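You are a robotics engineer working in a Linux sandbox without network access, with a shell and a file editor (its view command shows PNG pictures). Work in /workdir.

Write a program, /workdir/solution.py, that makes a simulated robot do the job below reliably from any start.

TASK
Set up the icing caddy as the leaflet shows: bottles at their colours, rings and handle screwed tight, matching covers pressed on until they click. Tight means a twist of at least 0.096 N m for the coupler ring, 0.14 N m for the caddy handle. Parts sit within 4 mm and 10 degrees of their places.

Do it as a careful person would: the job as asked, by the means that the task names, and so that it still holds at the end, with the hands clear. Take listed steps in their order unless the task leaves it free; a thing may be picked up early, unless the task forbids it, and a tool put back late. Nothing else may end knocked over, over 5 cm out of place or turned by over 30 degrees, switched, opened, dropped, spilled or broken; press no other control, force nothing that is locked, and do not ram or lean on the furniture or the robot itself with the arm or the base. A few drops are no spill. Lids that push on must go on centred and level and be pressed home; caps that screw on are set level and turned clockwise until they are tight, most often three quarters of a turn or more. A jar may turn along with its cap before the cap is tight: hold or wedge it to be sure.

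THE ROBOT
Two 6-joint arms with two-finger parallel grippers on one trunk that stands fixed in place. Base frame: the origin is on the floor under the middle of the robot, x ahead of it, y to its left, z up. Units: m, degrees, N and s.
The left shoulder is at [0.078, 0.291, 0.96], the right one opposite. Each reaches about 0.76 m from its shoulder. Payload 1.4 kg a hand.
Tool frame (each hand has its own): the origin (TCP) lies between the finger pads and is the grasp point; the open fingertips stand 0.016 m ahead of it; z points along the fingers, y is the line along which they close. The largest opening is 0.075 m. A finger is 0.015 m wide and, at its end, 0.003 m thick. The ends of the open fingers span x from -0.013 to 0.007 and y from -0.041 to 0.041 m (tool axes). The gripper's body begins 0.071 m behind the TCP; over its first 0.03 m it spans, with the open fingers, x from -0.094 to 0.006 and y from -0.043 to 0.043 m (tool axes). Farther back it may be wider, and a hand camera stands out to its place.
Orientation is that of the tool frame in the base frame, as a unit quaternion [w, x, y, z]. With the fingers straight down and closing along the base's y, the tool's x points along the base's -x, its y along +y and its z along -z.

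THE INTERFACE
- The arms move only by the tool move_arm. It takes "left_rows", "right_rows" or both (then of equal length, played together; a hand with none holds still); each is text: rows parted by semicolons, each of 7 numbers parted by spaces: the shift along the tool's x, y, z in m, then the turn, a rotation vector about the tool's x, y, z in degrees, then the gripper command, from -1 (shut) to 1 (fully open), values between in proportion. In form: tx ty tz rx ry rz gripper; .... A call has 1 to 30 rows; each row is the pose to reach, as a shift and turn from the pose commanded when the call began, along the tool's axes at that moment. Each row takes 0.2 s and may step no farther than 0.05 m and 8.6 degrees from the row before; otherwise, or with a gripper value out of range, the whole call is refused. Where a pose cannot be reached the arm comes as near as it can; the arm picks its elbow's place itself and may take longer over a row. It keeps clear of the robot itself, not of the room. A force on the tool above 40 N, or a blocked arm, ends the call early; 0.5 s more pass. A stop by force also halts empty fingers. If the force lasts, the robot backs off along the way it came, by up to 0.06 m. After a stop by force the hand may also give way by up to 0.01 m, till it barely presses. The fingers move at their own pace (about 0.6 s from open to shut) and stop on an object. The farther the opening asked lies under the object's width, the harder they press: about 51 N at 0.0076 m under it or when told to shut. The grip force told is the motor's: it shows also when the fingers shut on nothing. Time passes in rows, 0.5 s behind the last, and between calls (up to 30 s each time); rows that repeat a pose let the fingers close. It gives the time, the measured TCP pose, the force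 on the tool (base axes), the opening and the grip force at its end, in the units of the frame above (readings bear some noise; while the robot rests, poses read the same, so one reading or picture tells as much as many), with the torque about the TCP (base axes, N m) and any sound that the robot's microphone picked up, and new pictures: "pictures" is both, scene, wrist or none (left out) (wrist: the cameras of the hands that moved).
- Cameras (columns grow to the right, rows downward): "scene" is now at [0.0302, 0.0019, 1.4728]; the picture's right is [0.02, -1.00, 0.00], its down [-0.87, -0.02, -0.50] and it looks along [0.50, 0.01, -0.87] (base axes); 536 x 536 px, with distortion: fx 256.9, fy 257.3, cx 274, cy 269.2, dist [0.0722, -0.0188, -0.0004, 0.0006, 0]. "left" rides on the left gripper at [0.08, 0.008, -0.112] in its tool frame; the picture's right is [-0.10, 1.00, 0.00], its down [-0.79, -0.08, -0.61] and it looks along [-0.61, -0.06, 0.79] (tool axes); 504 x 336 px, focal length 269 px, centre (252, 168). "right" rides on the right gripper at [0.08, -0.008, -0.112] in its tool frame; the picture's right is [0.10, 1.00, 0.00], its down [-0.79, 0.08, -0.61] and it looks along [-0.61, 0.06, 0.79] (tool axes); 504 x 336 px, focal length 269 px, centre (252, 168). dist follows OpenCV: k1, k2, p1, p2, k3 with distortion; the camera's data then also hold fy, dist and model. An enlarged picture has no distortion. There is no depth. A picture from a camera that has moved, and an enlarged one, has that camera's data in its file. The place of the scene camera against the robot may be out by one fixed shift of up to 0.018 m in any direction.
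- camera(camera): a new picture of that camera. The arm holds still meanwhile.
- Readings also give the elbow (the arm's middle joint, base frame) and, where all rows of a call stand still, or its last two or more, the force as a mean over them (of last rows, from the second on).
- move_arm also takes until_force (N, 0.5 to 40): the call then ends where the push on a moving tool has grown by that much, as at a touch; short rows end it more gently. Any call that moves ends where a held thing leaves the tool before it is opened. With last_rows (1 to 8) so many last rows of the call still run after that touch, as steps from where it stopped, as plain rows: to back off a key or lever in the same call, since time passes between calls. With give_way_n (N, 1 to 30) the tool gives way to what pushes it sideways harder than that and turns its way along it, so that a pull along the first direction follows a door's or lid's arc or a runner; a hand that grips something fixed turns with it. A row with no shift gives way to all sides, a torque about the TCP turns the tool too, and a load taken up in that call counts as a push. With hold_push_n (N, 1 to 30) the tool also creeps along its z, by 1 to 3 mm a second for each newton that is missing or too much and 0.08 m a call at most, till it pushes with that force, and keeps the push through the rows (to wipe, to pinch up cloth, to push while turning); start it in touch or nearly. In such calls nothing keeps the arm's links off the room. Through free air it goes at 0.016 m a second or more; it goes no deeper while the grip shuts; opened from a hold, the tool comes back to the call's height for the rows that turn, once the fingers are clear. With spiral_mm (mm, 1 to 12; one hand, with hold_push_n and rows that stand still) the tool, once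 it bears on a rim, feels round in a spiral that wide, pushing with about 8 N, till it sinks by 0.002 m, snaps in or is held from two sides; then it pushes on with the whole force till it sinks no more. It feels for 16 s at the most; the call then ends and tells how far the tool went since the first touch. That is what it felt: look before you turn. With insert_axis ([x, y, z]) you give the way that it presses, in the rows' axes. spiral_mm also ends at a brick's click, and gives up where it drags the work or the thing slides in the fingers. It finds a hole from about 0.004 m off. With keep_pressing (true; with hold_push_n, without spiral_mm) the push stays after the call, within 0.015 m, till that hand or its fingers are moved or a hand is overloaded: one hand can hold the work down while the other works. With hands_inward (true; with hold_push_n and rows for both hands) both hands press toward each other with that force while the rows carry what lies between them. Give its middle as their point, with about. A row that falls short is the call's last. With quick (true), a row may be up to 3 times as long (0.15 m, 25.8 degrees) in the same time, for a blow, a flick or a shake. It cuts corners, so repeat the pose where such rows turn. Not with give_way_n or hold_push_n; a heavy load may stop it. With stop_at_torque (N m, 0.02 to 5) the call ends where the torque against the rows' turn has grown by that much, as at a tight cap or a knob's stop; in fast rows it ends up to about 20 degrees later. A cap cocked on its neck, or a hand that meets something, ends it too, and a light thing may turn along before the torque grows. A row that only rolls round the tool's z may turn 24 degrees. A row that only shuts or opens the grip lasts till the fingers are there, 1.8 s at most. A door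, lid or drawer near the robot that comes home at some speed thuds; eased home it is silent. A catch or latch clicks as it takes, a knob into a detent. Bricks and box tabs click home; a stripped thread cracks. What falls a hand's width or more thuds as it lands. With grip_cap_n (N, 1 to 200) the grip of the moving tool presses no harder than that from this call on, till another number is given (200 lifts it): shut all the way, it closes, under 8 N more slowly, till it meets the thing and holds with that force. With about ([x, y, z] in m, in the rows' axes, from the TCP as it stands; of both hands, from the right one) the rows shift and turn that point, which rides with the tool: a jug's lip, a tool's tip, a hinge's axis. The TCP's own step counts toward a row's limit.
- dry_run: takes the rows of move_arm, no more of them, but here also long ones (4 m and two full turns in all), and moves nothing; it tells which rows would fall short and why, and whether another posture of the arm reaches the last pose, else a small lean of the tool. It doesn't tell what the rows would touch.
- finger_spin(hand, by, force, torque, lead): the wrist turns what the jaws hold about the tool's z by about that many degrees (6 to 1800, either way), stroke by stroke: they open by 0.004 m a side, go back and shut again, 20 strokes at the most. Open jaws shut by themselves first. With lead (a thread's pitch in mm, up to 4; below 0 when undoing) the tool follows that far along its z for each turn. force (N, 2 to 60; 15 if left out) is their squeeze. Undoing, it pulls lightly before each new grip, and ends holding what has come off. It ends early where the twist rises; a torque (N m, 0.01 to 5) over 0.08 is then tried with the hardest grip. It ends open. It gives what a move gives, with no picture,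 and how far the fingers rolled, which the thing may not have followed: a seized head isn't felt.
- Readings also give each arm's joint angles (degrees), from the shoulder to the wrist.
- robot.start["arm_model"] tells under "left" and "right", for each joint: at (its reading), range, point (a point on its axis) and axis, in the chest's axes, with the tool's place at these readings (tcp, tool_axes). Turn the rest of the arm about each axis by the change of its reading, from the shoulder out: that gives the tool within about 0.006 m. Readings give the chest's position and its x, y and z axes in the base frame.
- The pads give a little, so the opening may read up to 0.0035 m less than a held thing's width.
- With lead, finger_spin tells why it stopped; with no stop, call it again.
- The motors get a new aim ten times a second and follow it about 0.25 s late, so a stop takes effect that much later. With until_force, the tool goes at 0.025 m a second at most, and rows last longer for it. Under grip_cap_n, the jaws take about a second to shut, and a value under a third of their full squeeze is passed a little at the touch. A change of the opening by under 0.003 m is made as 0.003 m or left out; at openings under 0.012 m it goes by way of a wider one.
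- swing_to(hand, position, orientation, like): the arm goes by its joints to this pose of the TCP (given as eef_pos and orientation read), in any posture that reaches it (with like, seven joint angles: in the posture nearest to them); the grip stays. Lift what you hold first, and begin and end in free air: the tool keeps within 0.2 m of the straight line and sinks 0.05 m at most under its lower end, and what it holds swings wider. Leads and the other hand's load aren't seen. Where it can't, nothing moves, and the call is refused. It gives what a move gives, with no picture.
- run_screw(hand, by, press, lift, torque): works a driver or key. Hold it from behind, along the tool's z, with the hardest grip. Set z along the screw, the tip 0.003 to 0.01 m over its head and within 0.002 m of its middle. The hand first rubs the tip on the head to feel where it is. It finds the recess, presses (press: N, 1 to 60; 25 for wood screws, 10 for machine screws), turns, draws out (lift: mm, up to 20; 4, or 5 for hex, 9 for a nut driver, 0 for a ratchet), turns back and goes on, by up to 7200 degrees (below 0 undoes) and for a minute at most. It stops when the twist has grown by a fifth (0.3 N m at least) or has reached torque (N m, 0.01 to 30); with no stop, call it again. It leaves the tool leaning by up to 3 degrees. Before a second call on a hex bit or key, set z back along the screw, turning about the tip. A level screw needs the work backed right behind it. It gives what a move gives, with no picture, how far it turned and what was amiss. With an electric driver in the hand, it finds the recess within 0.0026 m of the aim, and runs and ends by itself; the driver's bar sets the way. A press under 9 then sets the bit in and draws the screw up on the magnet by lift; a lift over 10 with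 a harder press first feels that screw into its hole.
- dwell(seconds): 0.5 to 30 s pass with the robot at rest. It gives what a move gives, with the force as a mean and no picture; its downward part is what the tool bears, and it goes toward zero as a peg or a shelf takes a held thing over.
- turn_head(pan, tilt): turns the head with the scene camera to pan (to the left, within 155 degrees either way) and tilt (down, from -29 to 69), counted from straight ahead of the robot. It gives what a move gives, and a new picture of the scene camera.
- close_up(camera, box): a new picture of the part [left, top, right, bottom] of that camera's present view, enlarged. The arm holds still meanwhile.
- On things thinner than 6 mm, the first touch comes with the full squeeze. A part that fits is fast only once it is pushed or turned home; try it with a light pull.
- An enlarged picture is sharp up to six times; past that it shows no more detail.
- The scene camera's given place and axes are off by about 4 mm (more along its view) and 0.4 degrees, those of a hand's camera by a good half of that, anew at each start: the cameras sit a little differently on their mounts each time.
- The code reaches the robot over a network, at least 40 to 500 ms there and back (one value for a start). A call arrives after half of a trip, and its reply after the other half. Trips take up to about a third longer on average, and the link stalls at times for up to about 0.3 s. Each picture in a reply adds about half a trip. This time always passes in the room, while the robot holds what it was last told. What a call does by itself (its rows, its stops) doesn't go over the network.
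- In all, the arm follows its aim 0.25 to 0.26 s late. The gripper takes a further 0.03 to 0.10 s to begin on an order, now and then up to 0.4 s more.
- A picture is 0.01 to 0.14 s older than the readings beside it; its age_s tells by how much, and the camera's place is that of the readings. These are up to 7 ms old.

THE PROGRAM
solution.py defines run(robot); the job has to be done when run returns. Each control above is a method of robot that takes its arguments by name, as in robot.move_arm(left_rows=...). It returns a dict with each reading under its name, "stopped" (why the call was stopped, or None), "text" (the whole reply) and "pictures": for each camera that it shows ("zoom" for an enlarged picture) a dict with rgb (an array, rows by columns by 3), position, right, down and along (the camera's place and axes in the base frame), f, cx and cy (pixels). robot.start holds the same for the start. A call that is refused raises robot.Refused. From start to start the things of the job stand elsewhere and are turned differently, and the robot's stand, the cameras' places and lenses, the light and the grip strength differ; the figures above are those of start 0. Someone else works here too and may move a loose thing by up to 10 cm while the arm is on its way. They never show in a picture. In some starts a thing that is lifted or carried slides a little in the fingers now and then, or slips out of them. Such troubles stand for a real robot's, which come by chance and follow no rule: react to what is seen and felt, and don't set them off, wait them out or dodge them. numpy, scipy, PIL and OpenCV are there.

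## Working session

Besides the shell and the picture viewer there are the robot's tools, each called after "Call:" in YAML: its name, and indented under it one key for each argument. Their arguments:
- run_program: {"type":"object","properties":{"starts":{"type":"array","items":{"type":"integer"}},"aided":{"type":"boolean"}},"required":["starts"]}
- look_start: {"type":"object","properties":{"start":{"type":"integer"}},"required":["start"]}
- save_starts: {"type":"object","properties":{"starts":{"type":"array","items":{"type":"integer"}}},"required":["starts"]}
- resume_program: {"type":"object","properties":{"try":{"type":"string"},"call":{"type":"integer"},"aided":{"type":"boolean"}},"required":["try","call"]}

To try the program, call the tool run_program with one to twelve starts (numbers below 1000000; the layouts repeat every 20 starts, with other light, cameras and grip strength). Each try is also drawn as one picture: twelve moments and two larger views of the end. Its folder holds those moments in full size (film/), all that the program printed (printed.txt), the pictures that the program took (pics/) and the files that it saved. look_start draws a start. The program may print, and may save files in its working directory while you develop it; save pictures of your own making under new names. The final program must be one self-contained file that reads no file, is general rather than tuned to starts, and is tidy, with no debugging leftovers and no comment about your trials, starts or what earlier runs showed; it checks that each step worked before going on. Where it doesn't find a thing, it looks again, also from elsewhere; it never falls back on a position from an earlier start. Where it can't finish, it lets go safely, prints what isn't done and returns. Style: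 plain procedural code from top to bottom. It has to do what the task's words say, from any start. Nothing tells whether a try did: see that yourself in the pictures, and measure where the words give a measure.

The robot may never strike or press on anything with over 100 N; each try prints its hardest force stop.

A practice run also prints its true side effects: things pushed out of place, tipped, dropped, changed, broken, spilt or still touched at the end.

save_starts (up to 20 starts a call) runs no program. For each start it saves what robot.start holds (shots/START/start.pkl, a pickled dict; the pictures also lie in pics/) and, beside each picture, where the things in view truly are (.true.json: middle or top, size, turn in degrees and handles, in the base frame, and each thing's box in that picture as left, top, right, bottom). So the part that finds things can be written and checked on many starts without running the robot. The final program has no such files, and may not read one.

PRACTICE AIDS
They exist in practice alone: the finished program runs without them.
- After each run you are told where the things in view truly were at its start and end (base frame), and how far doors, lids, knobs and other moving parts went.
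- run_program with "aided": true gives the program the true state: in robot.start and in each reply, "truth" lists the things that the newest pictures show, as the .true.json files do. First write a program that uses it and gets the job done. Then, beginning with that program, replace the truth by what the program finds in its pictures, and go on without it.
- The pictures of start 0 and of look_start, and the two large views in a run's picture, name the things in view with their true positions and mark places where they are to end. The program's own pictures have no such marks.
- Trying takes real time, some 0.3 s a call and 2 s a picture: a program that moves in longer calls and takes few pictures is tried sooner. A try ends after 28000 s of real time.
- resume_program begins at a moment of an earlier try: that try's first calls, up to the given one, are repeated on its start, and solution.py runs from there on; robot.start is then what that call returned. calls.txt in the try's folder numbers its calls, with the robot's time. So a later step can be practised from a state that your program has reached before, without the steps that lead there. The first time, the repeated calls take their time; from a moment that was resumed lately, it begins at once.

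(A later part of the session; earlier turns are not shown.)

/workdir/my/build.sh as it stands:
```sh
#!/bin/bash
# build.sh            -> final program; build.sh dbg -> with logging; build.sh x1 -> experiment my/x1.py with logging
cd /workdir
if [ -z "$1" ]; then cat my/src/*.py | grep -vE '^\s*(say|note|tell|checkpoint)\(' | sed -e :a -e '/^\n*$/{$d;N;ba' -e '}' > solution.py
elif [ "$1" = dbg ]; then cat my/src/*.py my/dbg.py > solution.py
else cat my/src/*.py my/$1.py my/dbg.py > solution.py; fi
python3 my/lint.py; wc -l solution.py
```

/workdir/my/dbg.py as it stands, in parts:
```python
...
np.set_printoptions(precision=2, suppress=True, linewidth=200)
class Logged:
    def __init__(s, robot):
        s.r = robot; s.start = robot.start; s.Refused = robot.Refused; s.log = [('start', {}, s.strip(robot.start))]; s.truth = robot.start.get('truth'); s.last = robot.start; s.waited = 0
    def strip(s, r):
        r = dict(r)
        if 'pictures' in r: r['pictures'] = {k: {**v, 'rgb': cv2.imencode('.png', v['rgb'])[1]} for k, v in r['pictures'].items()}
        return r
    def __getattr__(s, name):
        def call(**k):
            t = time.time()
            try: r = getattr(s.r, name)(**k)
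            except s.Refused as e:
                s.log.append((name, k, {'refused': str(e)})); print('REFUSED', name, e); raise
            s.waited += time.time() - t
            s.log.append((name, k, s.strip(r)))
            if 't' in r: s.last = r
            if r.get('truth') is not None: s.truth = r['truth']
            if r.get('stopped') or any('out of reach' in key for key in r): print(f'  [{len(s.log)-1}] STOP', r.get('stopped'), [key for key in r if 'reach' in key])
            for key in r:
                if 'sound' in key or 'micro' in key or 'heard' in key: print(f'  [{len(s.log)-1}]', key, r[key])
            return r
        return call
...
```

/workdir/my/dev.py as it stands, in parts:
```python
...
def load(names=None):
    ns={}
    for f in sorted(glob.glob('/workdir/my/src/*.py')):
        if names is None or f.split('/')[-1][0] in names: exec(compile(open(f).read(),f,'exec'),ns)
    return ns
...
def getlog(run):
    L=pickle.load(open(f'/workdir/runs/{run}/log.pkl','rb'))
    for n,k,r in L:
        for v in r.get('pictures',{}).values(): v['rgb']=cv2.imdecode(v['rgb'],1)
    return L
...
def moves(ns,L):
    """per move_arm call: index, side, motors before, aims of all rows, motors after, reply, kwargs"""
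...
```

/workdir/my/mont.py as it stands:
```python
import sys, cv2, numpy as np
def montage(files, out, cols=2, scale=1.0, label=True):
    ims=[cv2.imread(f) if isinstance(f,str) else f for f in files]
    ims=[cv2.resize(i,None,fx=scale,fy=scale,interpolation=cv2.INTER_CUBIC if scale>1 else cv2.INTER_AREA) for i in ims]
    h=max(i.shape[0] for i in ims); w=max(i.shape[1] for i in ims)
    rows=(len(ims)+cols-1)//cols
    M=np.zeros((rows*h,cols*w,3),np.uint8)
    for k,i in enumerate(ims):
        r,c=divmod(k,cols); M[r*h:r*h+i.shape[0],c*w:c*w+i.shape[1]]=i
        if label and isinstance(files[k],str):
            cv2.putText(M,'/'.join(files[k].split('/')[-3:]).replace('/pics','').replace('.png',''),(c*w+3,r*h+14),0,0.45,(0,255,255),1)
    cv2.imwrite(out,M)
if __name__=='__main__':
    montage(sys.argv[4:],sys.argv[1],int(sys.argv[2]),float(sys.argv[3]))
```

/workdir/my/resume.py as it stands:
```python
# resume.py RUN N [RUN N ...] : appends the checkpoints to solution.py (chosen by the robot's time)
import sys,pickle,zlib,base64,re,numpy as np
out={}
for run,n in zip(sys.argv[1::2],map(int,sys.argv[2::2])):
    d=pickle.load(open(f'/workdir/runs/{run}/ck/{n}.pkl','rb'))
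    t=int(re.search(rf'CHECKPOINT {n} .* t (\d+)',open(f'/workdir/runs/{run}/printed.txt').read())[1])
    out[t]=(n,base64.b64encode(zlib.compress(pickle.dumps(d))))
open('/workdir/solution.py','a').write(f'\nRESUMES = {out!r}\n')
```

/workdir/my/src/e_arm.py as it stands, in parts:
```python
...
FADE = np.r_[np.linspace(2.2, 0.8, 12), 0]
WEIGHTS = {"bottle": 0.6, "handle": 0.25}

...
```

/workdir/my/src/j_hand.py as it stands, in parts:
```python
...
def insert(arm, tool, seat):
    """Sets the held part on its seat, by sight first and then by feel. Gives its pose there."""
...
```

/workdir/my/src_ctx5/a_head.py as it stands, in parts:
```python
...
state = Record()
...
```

Call:
run_program:
  starts: [1,10]
  aided: true

```text
start 1: the program ran to its end; ended at 481 s after 167 calls; force stops 0; side effects: none; picture: runs/026_start1/film.png
truly, at the start (base frame, m): red icing bottle middle [0.425, 0.18, 0.821], turned -90.0 degrees; icing tip middle [0.36, -0.034, 0.773], turned -61.0 degrees; yellow icing bottle middle [0.685, 0.203, 0.802], turned -10.0 degrees; icing tip middle [0.437, -0.245, 0.785], turned 68.0 degrees; green icing bottle middle [0.53, 0.18, 0.821], turned -90.0 degrees; icing tip middle [0.662, -0.021, 0.764], turned -93.0 degrees; blue icing bottle middle [0.425, 0.26, 0.821], turned -90.0 degrees; icing tip middle [0.36, -0.208, 0.773], turned -161.0 degrees; tip brush middle [0.53, 0.33, 0.82], turned -90.0 degrees; coupler ring middle [0.485, -0.1, 0.774], turned -90.0 degrees; red tip cover middle [0.555, -0.22, 0.786], turned -90.0 degrees; coupler ring middle [0.501, -0.16, 0.774], turned 54.0 degrees; yellow tip cover middle [0.619, -0.127, 0.781], turned 0.0 degrees; coupler ring middle [0.485, -0.22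, 0.774], turned -90.0 degrees; green tip cover middle [0.555, -0.28, 0.786], turned -90.0 degrees; coupler ring middle [0.485, -0.28, 0.774], turned -90.0 degrees
truly, at the end (base frame, m): red icing bottle middle [0.425, 0.18, 0.821], turned -90.0 degrees; icing tip middle [0.36, -0.034, 0.773], turned -61.0 degrees; yellow icing bottle middle [0.516, -0.011, 0.829], turned 0.0 degrees; icing tip middle [0.437, -0.245, 0.785], turned 68.0 degrees; green icing bottle middle [0.53, 0.18, 0.821], turned -90.0 degrees; icing tip middle [0.662, -0.021, 0.764], turned -93.0 degrees; blue icing bottle middle [0.425, 0.26, 0.821], turned -90.0 degrees; icing tip middle [0.36, -0.208, 0.773], turned -161.0 degrees; tip brush middle [0.407, 0.03, 0.828], turned -90.0 degrees; coupler ring middle [0.485, -0.1, 0.774], turned -90.0 degrees; red tip cover middle [0.555, -0.22, 0.786], turned -90.0 degrees; coupler ring middle [0.501, -0.16, 0.774], turned 54.0 degrees; yellow tip cover middle [0.619, -0.127, 0.781], turned 0.0 degrees; coupler ring middle [0.485, -0.22, 0.774], turned -90.0 degrees; green tip cover middle [0.555, -0.28, 0.786], turned -90.0 degrees; coupler ring middle [0.485, -0.28, 0.774], turned -90.0 degrees
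.float64(108.0))
[13] search ring 0.65 (array([ 0.48, -0.11,  0.77]), np.float64(0.0))
[13] search ring 0.64 (array([ 0.5 , -0.17,  0.77]), np.float64(0.0))
[13] search ring 0.63 (array([ 0.48, -0.23,  0.77]), np.float64(0.0))
[13] search ring 0.63 (array([ 0.48, -0.29,  0.77]), np.float64(0.0))
=== CHECKPOINT 77 brush None t 253
[78]   caddy 0.8 460 [-0.  0. -0.] -0.0
[84] PLAN brush left 30 3.2 1 [ -7.  39.  87.  28.  72. -33.] [ 37.  29. 103.  17.  93.   6.]
[87]   part brush 0.72 99 [-1.67 -1.58  0.94] [ 0.05 -0.02 -0.  ]
[89]   reach 1 [0.26 0.38 0.71] 0.1
[90]   width 9.0 9.6
[94]   held 0.78 81 1 [ 0.79 -0.71  0.54] [-0.17  0.39  0.12]
[94]   seat 0.76 377 [ 1.02 -0.68 -0.35]
[96]   reach 1 [-0.04  0.91 -0.5 ] 0.23
[97]   held 0.77 85 1 [-0.21 -0.04  0.33] [-0.03  0.29  0.04]
[97]   seat 0.77 372 [ 0.55 -0.79 -0.33]
[99]   reach 1 [ 0.95 -0.32  0.29] 0.22
[100]   lower 18.5 0 [-0.11 -0.17 18.48]
[101]   lower 0.0 1.5 [-0.94  0.53  0.9 ]
[104]   seat 0.76 400 [ 0.28 -1.45 -0.12]
[104]   sits left 0.67 96 [ 1.18 -0.63  0.64] 1.0
[104]    TRUTH [([0.407, 0.03, 0.828], -90.0, 0)] believed [403.  19. 833.]
=== CHECKPOINT 104 bottle yellow t 320
[108]   caddy 0.8 455 [-0.01 -0.   -0.  ] -0.0
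[114] PLAN yellow bottle left 100 11.1 2 [ 8. 60. 67.  4. 90. -2.] [ 16.  15. 136.  24.  80. -74.]
[118]   part yellow bottle 0.66 208 [ 2.8  -1.29 -3.01] [-0.46  2.   -0.31]
[120]   reach 1 [-0.91  0.73 -0.55] 0.26
[121]   width 39.4 41.0
[125]   held 0.54 158 7 [ 3.07 -0.43  0.18] [-0.37  1.5  -0.24]
[127]   reach 1 [-0.36 -0.25 -0.57] 0.39
[128]   put [0.77 0.9  0.88]
=== CHECKPOINT 132 bottle yellow t 390
[136]   caddy 0.8 455 [-0.  0.  0.] 0.0
[142] PLAN yellow bottle left 50 4.5 1 [ 41.  46. 109.  53. 119. -42.] [ 40.  46.  85.   5. 119.  28.]
[146]   part yellow bottle 0.8 194 [-1.08 -1.11  1.79] [ 0.36  0.63 -0.54]
[147]   reach 0 [ 0.01 -0.07  0.21] 0.21
[148]   width 39.4 41.0
[152]   held 0.62 153 1 [-0.54 -0.8   2.6 ] [-0.3  -0.54 -0.04]
[152]   seat 0.72 137 [-0.14 -1.27 -0.97]
[155]   reach 2 [-1.25  0.34 -3.78] 1.41
[156]   held 0.69 157 1 [-0.6  -0.14  0.48] [-0.07  0.26  0.07]
[156]   seat 0.69 147 [ 0.02 -1.56 -0.89]
[159]   reach 2 [ 0.01 -0.31 -2.96] 1.4
[160]   lower 18.5 0 [ 2.38 -0.89 18.22]
[161]   lower 0.0 1.5 [ 2.05  1.01 -1.1 ]
[164]   seat 0.74 130 [-0.06 -0.19 -0.84]
[164]   sits left 0.76 145 [0.07 0.68 0.44] 1.1
[164]    TRUTH [([0.516, -0.011, 0.829], 0.0, 0)] believed [513. -24. 835.]
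Done.
real time 644 robot 532 calls 168 sim 481.0

start 10: the program ran to its end; ended at 391 s after 131 calls; force stops 0; side effects: none; picture: runs/026_start10/film.png
truly, at the start (base frame, m): red icing bottle middle [0.297, 0.113, 0.774], turned 88.0 degrees; icing tip middle [0.395, -0.141, 0.785], turned 124.0 degrees; yellow icing bottle middle [0.53, 0.21, 0.821], turned -90.0 degrees; icing tip middle [0.401, -0.217, 0.785], turned 135.0 degrees; green icing bottle middle [0.53, 0.13, 0.821], turned -90.0 degrees; icing tip middle [0.611, -0.287, 0.785], turned -29.0 degrees; blue icing bottle middle [0.277, 0.235, 0.774], turned -105.0 degrees; icing tip middle [0.316, -0.341, 0.773], turned -12.0 degrees; coupler ring middle [0.485, -0.15, 0.774], turned -90.0 degrees; red tip cover middle [0.543, -0.256, 0.781], turned -92.0 degrees; coupler ring middle [0.485, -0.21, 0.774], turned -90.0 degrees; yellow tip cover middle [0.619, -0.078, 0.781], turned 0.0 degrees; coupler ring middle [0.485, -0.27, 0.774], turned -90.0 degrees; green tip cover middle [0.555, -0.33, 0.786], turned -90.0 degrees; coupler ring middle [0.485, -0.33, 0.774], turned -90.0 degrees; blue tip cover middle [0.681, -0.177, 0.769], turned 180.0 degrees
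truly, at the end (base frame, m): red icing bottle middle [0.297, 0.113, 0.774], turned 88.0 degrees; icing tip middle [0.395, -0.141, 0.785], turned 124.0 degrees; yellow icing bottle middle [0.518, -0.062, 0.829], turned -90.0 degrees; icing tip middle [0.401, -0.217, 0.785], turned 135.0 degrees; green icing bottle middle [0.53, 0.13, 0.821], turned -90.0 degrees; icing tip middle [0.611, -0.287, 0.785], turned -29.0 degrees; blue icing bottle middle [0.277, 0.235, 0.774], turned -105.0 degrees; icing tip middle [0.316, -0.341, 0.773], turned -12.0 degrees; tip brush middle [0.407, -0.02, 0.828], turned -135.0 degrees; coupler ring middle [0.485, -0.15, 0.774], turned -90.0 degrees; red tip cover middle [0.543, -0.256, 0.781], turned -92.0 degrees; coupler ring middle [0.485, -0.21, 0.774], turned -90.0 degrees; yellow tip cover middle [0.619, -0.078, 0.781], turned 0.0 degrees; coupler ring middle [0.485, -0.27, 0.774], turned -90.0 degrees; green tip cover middle [0.555, -0.33, 0.786], turned -90.0 degrees; coupler ring middle [0.485, -0.33, 0.774], turned -90.0 degrees
e cover 0.68 (array([ 0.68, -0.17,  0.78]), np.float64(89.0))
[13] search handle 0.66 (array([0.4 , 0.2 , 0.78]), np.float64(92.0))
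[13] search brush 0.6 (array([0.53, 0.27, 0.77]), np.float64(0.0))
[13] search tip 0.65 (array([ 0.31, -0.35,  0.76]), np.float64(0.0))
[13] search tip 0.62 (array([ 0.61, -0.3 ,  0.77]), np.float64(0.0))
[13] search tip 0.61 (array([ 0.4 , -0.23,  0.77]), np.float64(0.0))
[13] search tip 0.53 (array([ 0.39, -0.15,  0.77]), np.float64(0.0))
[13] search ring 0.64 (array([ 0.48, -0.16,  0.77]), np.float64(0.0))
[13] search ring 0.62 (array([ 0.48, -0.28,  0.77]), np.float64(0.0))
[13] search ring 0.62 (array([ 0.48, -0.22,  0.77]), np.float64(0.0))
[13] search ring 0.6 (array([ 0.48, -0.34,  0.77]), np.float64(0.0))
=== CHECKPOINT 72 brush None t 240
[73]   caddy 0.76 460 [ 0.03 -0.02 -0.  ] -0.01
[79] PLAN brush left 30 3.0 1 [ 1. 34. 96. 18. 90.  1.] [41. 32. 97. 19. 88. -3.]
[82]   part brush 0.65 98 [-2.11 -1.48 -0.61] [ 0.5  -0.04  0.  ]
[83]   reach 0 [-0.35  0.86 -0.99] 0.21
[84]   width 8.9 9.6
[88]   held 0.74 75 1 [ 0.58  0.22 -0.11] [-0.11  1.63  0.08]
[88]   seat 0.72 349 [ 0.46 -0.92  0.49]
[89]   reach 0 [ 1.01  0.18 -0.19] 0.18
[90]   held 0.7 76 1 [-0.08 -0.01  0.09] [-0.02  0.36  0.04]
[90]   seat 0.72 348 [ 0.05 -1.23  0.56]
[93]   reach 2 [-1.1  -0.4  -0.88] 0.33
[94]   lower 18.5 0 [ 0.05 -0.   19.21]
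[95]   lower 0.0 1.5 [ 0.91  0.8  -0.76]
[98]   seat 0.71 394 [ 0.1  -1.41  0.42]
[98]   sits left 0.61 95 [ 1.02 -1.5   0.91] 0.4
[98]    TRUTH [([0.407, -0.02, 0.828], -135.0, 0)] believed [403. -33. 834.]
=== CHECKPOINT 98 bottle yellow t 303
[101]   caddy 0.77 455 [ 0.02  0.03 -0.  ] -0.0
[107] PLAN yellow bottle left 40 3.3 1 [ 12.  31. 109.   0.  98.  10.] [ 43.  56.  60.  31. 115.  35.]
[110]   part yellow bottle 0.7 244 [-0.23  0.65 -0.51] [ 0.59  0.19 -0.55]
[112]   reach 1 [ 0.15 -0.76  0.43] 0.17
[113]   width 39.3 41.0
[117]   held 0.57 149 7 [-1.97 -0.13  3.24] [ 0.06  5.05 -0.04]
[117]   seat 0.62 151 [0.31 0.34 0.69]
[120]   reach 2 [-1.39  2.15 -5.09] 1.74
[121]   held 0.59 150 1 [-0.06  0.13 -0.02] [-0.17 -0.73 -0.04]
[121]   seat 0.67 148 [0.33 0.51 0.58]
[124]   reach 2 [-1.14  0.37 -2.8 ] 1.36
[125]   lower 18.5 0 [ 0.42 -0.21 14.16]
[126]   lower 0.0 1.5 [ 1.18 -0.19 -0.11]
[129]   seat 0.64 138 [-0.33 -0.39  0.11]
[129]   sits left 0.64 185 [ 1.39 -0.21  0.63] 0.5
[129]    TRUTH [([0.518, -0.062, 0.829], -90.0, 0)] believed [513. -75. 836.]
Done.
real time 539 robot 426 calls 132 sim 391.2
```

```bash
cd /workdir && cat > my/t_w.py <<'EOF'
import sys; sys.path.insert(0,'/workdir/my')
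from dev import *
ns=load(); ns['say']=lambda *a:None
for run,rng in (('026_start1',list(range(91,101))+list(range(122,128))+list(range(149,160))),('026_start10',list(range(85,95))+list(range(114,125)))):
    L=getlog(run)
    for m in moves(ns,L):
        if m['i'] in rng and len(m['aims'])>10:
            s=ns['SIDES'][m['side']]; J=ns['jacobian'](s,m['q1']); d=(m['aims'][-1]-m['q1']); tau=d*ns['STIFFNESS']
            w=1/np.array([80,80,80,10,10,10])*1.0
            A=J[2][:,None]*w[:,None]; F=np.linalg.lstsq(A,d,rcond=None)[0]
            print(run,m['i'],'defl deg',np.degrees(d).round(2),'lever',J[2].round(3),'F',F.round(2),'force',m['r'][m['side']+'_contact_force'])
EOF
python3 my/t_w.py
```

```text
026_start1 92 defl deg [ 0.09  0.63  0.49 -0.72  0.2   0.38] lever [ 0.    -0.437 -0.335 -0.09  -0.002 -0.   ] F [0.13] force [0.4, -0.4, 0.9]
026_start1 93 defl deg [ 0.01 -0.1  -0.14 -0.14  0.11 -0.08] lever [ 0.    -0.412 -0.297 -0.064  0.003  0.   ] F [0.42] force [-0.1, 0.0, -1.2]
026_start1 95 defl deg [-0.07 -0.26  0.19 -0.09  0.02 -0.11] lever [ 0.    -0.416 -0.297 -0.066  0.003  0.   ] F [0.26] force [-1.5, 0.4, -0.1]
026_start1 96 defl deg [ 0.05 -0.16  0.04 -0.09  0.   -0.06] lever [ 0.    -0.415 -0.297 -0.066  0.003  0.   ] F [0.27] force [1.2, -1.1, 0.4]
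026_start1 98 defl deg [-0.09  0.04 -0.1  -0.28 -0.08 -0.22] lever [ 0.    -0.413 -0.298 -0.067  0.003  0.   ] F [0.41] force [2.0, -0.9, 0.2]
026_start1 99 defl deg [-0.07 -0.13  0.13 -0.16 -0.2  -0.07] lever [ 0.    -0.416 -0.299 -0.067  0.004  0.   ] F [0.24] force [-0.8, 0.9, -0.2]
026_start1 100 defl deg [-0.12 -0.1   0.04 -0.09 -0.19 -0.14] lever [ 0.    -0.415 -0.295 -0.067  0.004  0.   ] F [0.18] force [-0.9, 0.9, -0.6]
026_start1 123 defl deg [ 0.13 -0.99  0.28 -0.56 -0.4  -0.94] lever [ 0.    -0.35  -0.358 -0.105  0.008 -0.017] F [1.16] force [4.0, -0.2, 0.0]
026_start1 124 defl deg [ 0.01 -0.26 -0.16 -0.13  0.09 -0.04] lever [ 0.    -0.216 -0.171  0.022  0.013  0.004] F [0.84] force [-1.3, 0.0, -2.1]
026_start1 126 defl deg [-0.1  -0.2  -0.19 -0.19  0.1  -0.05] lever [ 0.    -0.217 -0.149  0.021  0.009  0.004] F [0.61] force [-0.6, 1.3, -0.9]
026_start1 127 defl deg [-0.11 -0.32 -0.12 -0.09  0.1  -0.15] lever [ 0.    -0.218 -0.15   0.021  0.009  0.004] F [0.98] force [1.1, -0.4, -1.5]
026_start1 150 defl deg [-0.02 -1.27 -0.51 -0.85  0.63  0.19] lever [ 0.    -0.368 -0.3   -0.048  0.065 -0.018] F [2.63] force [0.9, -1.1, -1.4]
026_start1 151 defl deg [-0.02 -0.56 -0.53 -1.25  0.54 -0.02] lever [ 0.    -0.521 -0.342 -0.108  0.049 -0.002] F [1.91] force [0.8, -1.0, -2.3]
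026_start1 153 defl deg [-0.06 -0.62 -0.37 -0.99  0.38 -0.01] lever [ 0.    -0.521 -0.34  -0.108  0.048 -0.001] F [1.57] force [1.3, -0.5, -2.1]
026_start1 154 defl deg [-0.   -0.74 -0.32 -1.23  0.44 -0.19] lever [ 0.    -0.522 -0.34  -0.108  0.048 -0.001] F [1.88] force [0.6, -0.1, -1.6]
026_start1 155 defl deg [-0.06 -0.63 -0.59 -0.97  0.44 -0.  ] lever [ 0.    -0.523 -0.341 -0.108  0.048 -0.001] F [1.67] force [0.4, -1.9, -1.7]
026_start1 157 defl deg [-0.04 -0.7  -0.34 -1.32  0.4  -0.13] lever [ 0.    -0.524 -0.341 -0.108  0.048 -0.001] F [1.93] force [-0.5, -0.7, -1.9]
026_start1 158 defl deg [ 0.02 -0.56 -0.43 -1.29  0.62  0.17] lever [ 0.    -0.524 -0.342 -0.108  0.048 -0.001] F [1.95] force [0.4, -0.7, -1.9]
026_start1 159 defl deg [-0.01 -0.62 -0.37 -1.24  0.52 -0.11] lever [ 0.    -0.524 -0.342 -0.109  0.048 -0.001] F [1.86] force [-0.7, 0.2, -1.2]
026_start10 86 defl deg [ 0.03  0.51  0.55 -0.09 -0.22 -0.48] lever [ 0.    -0.461 -0.345 -0.101 -0.006  0.002] F [-0.49] force [-1.5, 0.0, 0.6]
026_start10 87 defl deg [-0.13  0.01 -0.03 -0.   -0.22 -0.11] lever [ 0.    -0.448 -0.317 -0.079 -0.007  0.002] F [0.04] force [0.6, 0.0, -0.8]
026_start10 89 defl deg [ 0.05 -0.13  0.16 -0.02 -0.1   0.17] lever [ 0.    -0.45  -0.318 -0.085 -0.008  0.002] F [0.05] force [1.0, -0.8, -0.5]
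026_start10 91 defl deg [ 0.07 -0.13 -0.3   0.23 -0.06  0.04] lever [ 0.    -0.447 -0.318 -0.085 -0.008  0.002] F [-0.01] force [-0.2, -0.1, -0.3]
026_start10 92 defl deg [ 0.24 -0.1   0.12 -0.33  0.03 -0.04] lever [ 0.    -0.448 -0.319 -0.085 -0.009  0.002] F [0.42] force [-0.8, 0.1, -1.2]
026_start10 93 defl deg [-0.02 -0.06 -0.28  0.12 -0.2  -0.16] lever [ 0.    -0.448 -0.318 -0.085 -0.008  0.002] F [0.08] force [0.9, -0.5, 0.3]
026_start10 94 defl deg [ 0.06 -0.06 -0.02 -0.13 -0.07 -0.03] lever [ 0.    -0.449 -0.315 -0.085 -0.008  0.002] F [0.23] force [0.4, 0.2, -0.3]
026_start10 115 defl deg [ 0.2   0.18 -1.29 -0.18  0.74  0.3 ] lever [ 0.    -0.547 -0.36  -0.109  0.028  0.003] F [0.78] force [-0.9, 1.4, -1.7]
026_start10 116 defl deg [-0.07 -1.15 -0.03 -0.76  0.3  -0.15] lever [ 0.    -0.556 -0.338 -0.087  0.038  0.001] F [1.77] force [1.5, -0.9, -1.0]
026_start10 118 defl deg [ 0.06 -0.52 -0.37 -0.82  0.54  0.01] lever [ 0.    -0.552 -0.347 -0.102  0.045  0.001] F [1.47] force [1.1, 0.5, -1.8]
026_start10 119 defl deg [-0.02 -1.26  0.16 -1.28  0.43 -0.31] lever [ 0.    -0.553 -0.345 -0.099  0.045  0.001] F [2.13] force [-1.2, 2.9, -2.2]
026_start10 120 defl deg [ 0.02 -0.9  -0.29 -1.33  0.31 -0.06] lever [ 0.    -0.552 -0.345 -0.099  0.045  0.001] F [2.08] force [-1.4, 0.3, -1.8]
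026_start10 122 defl deg [ 0.09 -0.66 -0.02 -1.2   0.46 -0.05] lever [-0.    -0.556 -0.347 -0.1    0.043  0.001] F [1.76] force [-3.2, 2.5, -2.2]
026_start10 123 defl deg [ 0.08 -0.8  -0.16 -1.12  0.57 -0.02] lever [ 0.    -0.555 -0.346 -0.099  0.043  0.001] F [1.88] force [0.4, -0.1, -1.5]
026_start10 124 defl deg [-0.02 -0.54 -0.59 -1.    0.36 -0.04] lever [ 0.    -0.554 -0.346 -0.099  0.044  0.001] F [1.68] force [0.1, -0.7, -2.0]
```

```bash
cd /workdir && sed -i 's/WEIGHTS = {"bottle": 0.6, "handle": 0.25}/WEIGHTS = {"bottle": 1.6, "handle": 0.25}/' my/src/e_arm.py && python3 - <<'EOF'
s=open('my/dbg.py').read()
s=s.replace("class Logged:","""_print = print
def print(*a):
    with open('say.txt', 'a') as f: _print(*a, file=f)
    if str(a[0]).startswith(('Done', 'Not done', 'real time')): _print(*a)
class Logged:""",1)
s+='''
_do_step = do_step
def do_step(kind, colour):
    if _do_step(kind, colour): return True
    print('Not done (skipped):', kind, colour); state.skips = getattr(state, 'skips', 0) + 1
    return False
'''
open('my/dbg.py','w').write(s)
s=open('my/resume.py').read().replace('printed.txt','say.txt'); open('my/resume.py','w').write(s)
EOF
my/build.sh dbg
```

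```text
undefined experiment in run
1798 solution.py
```

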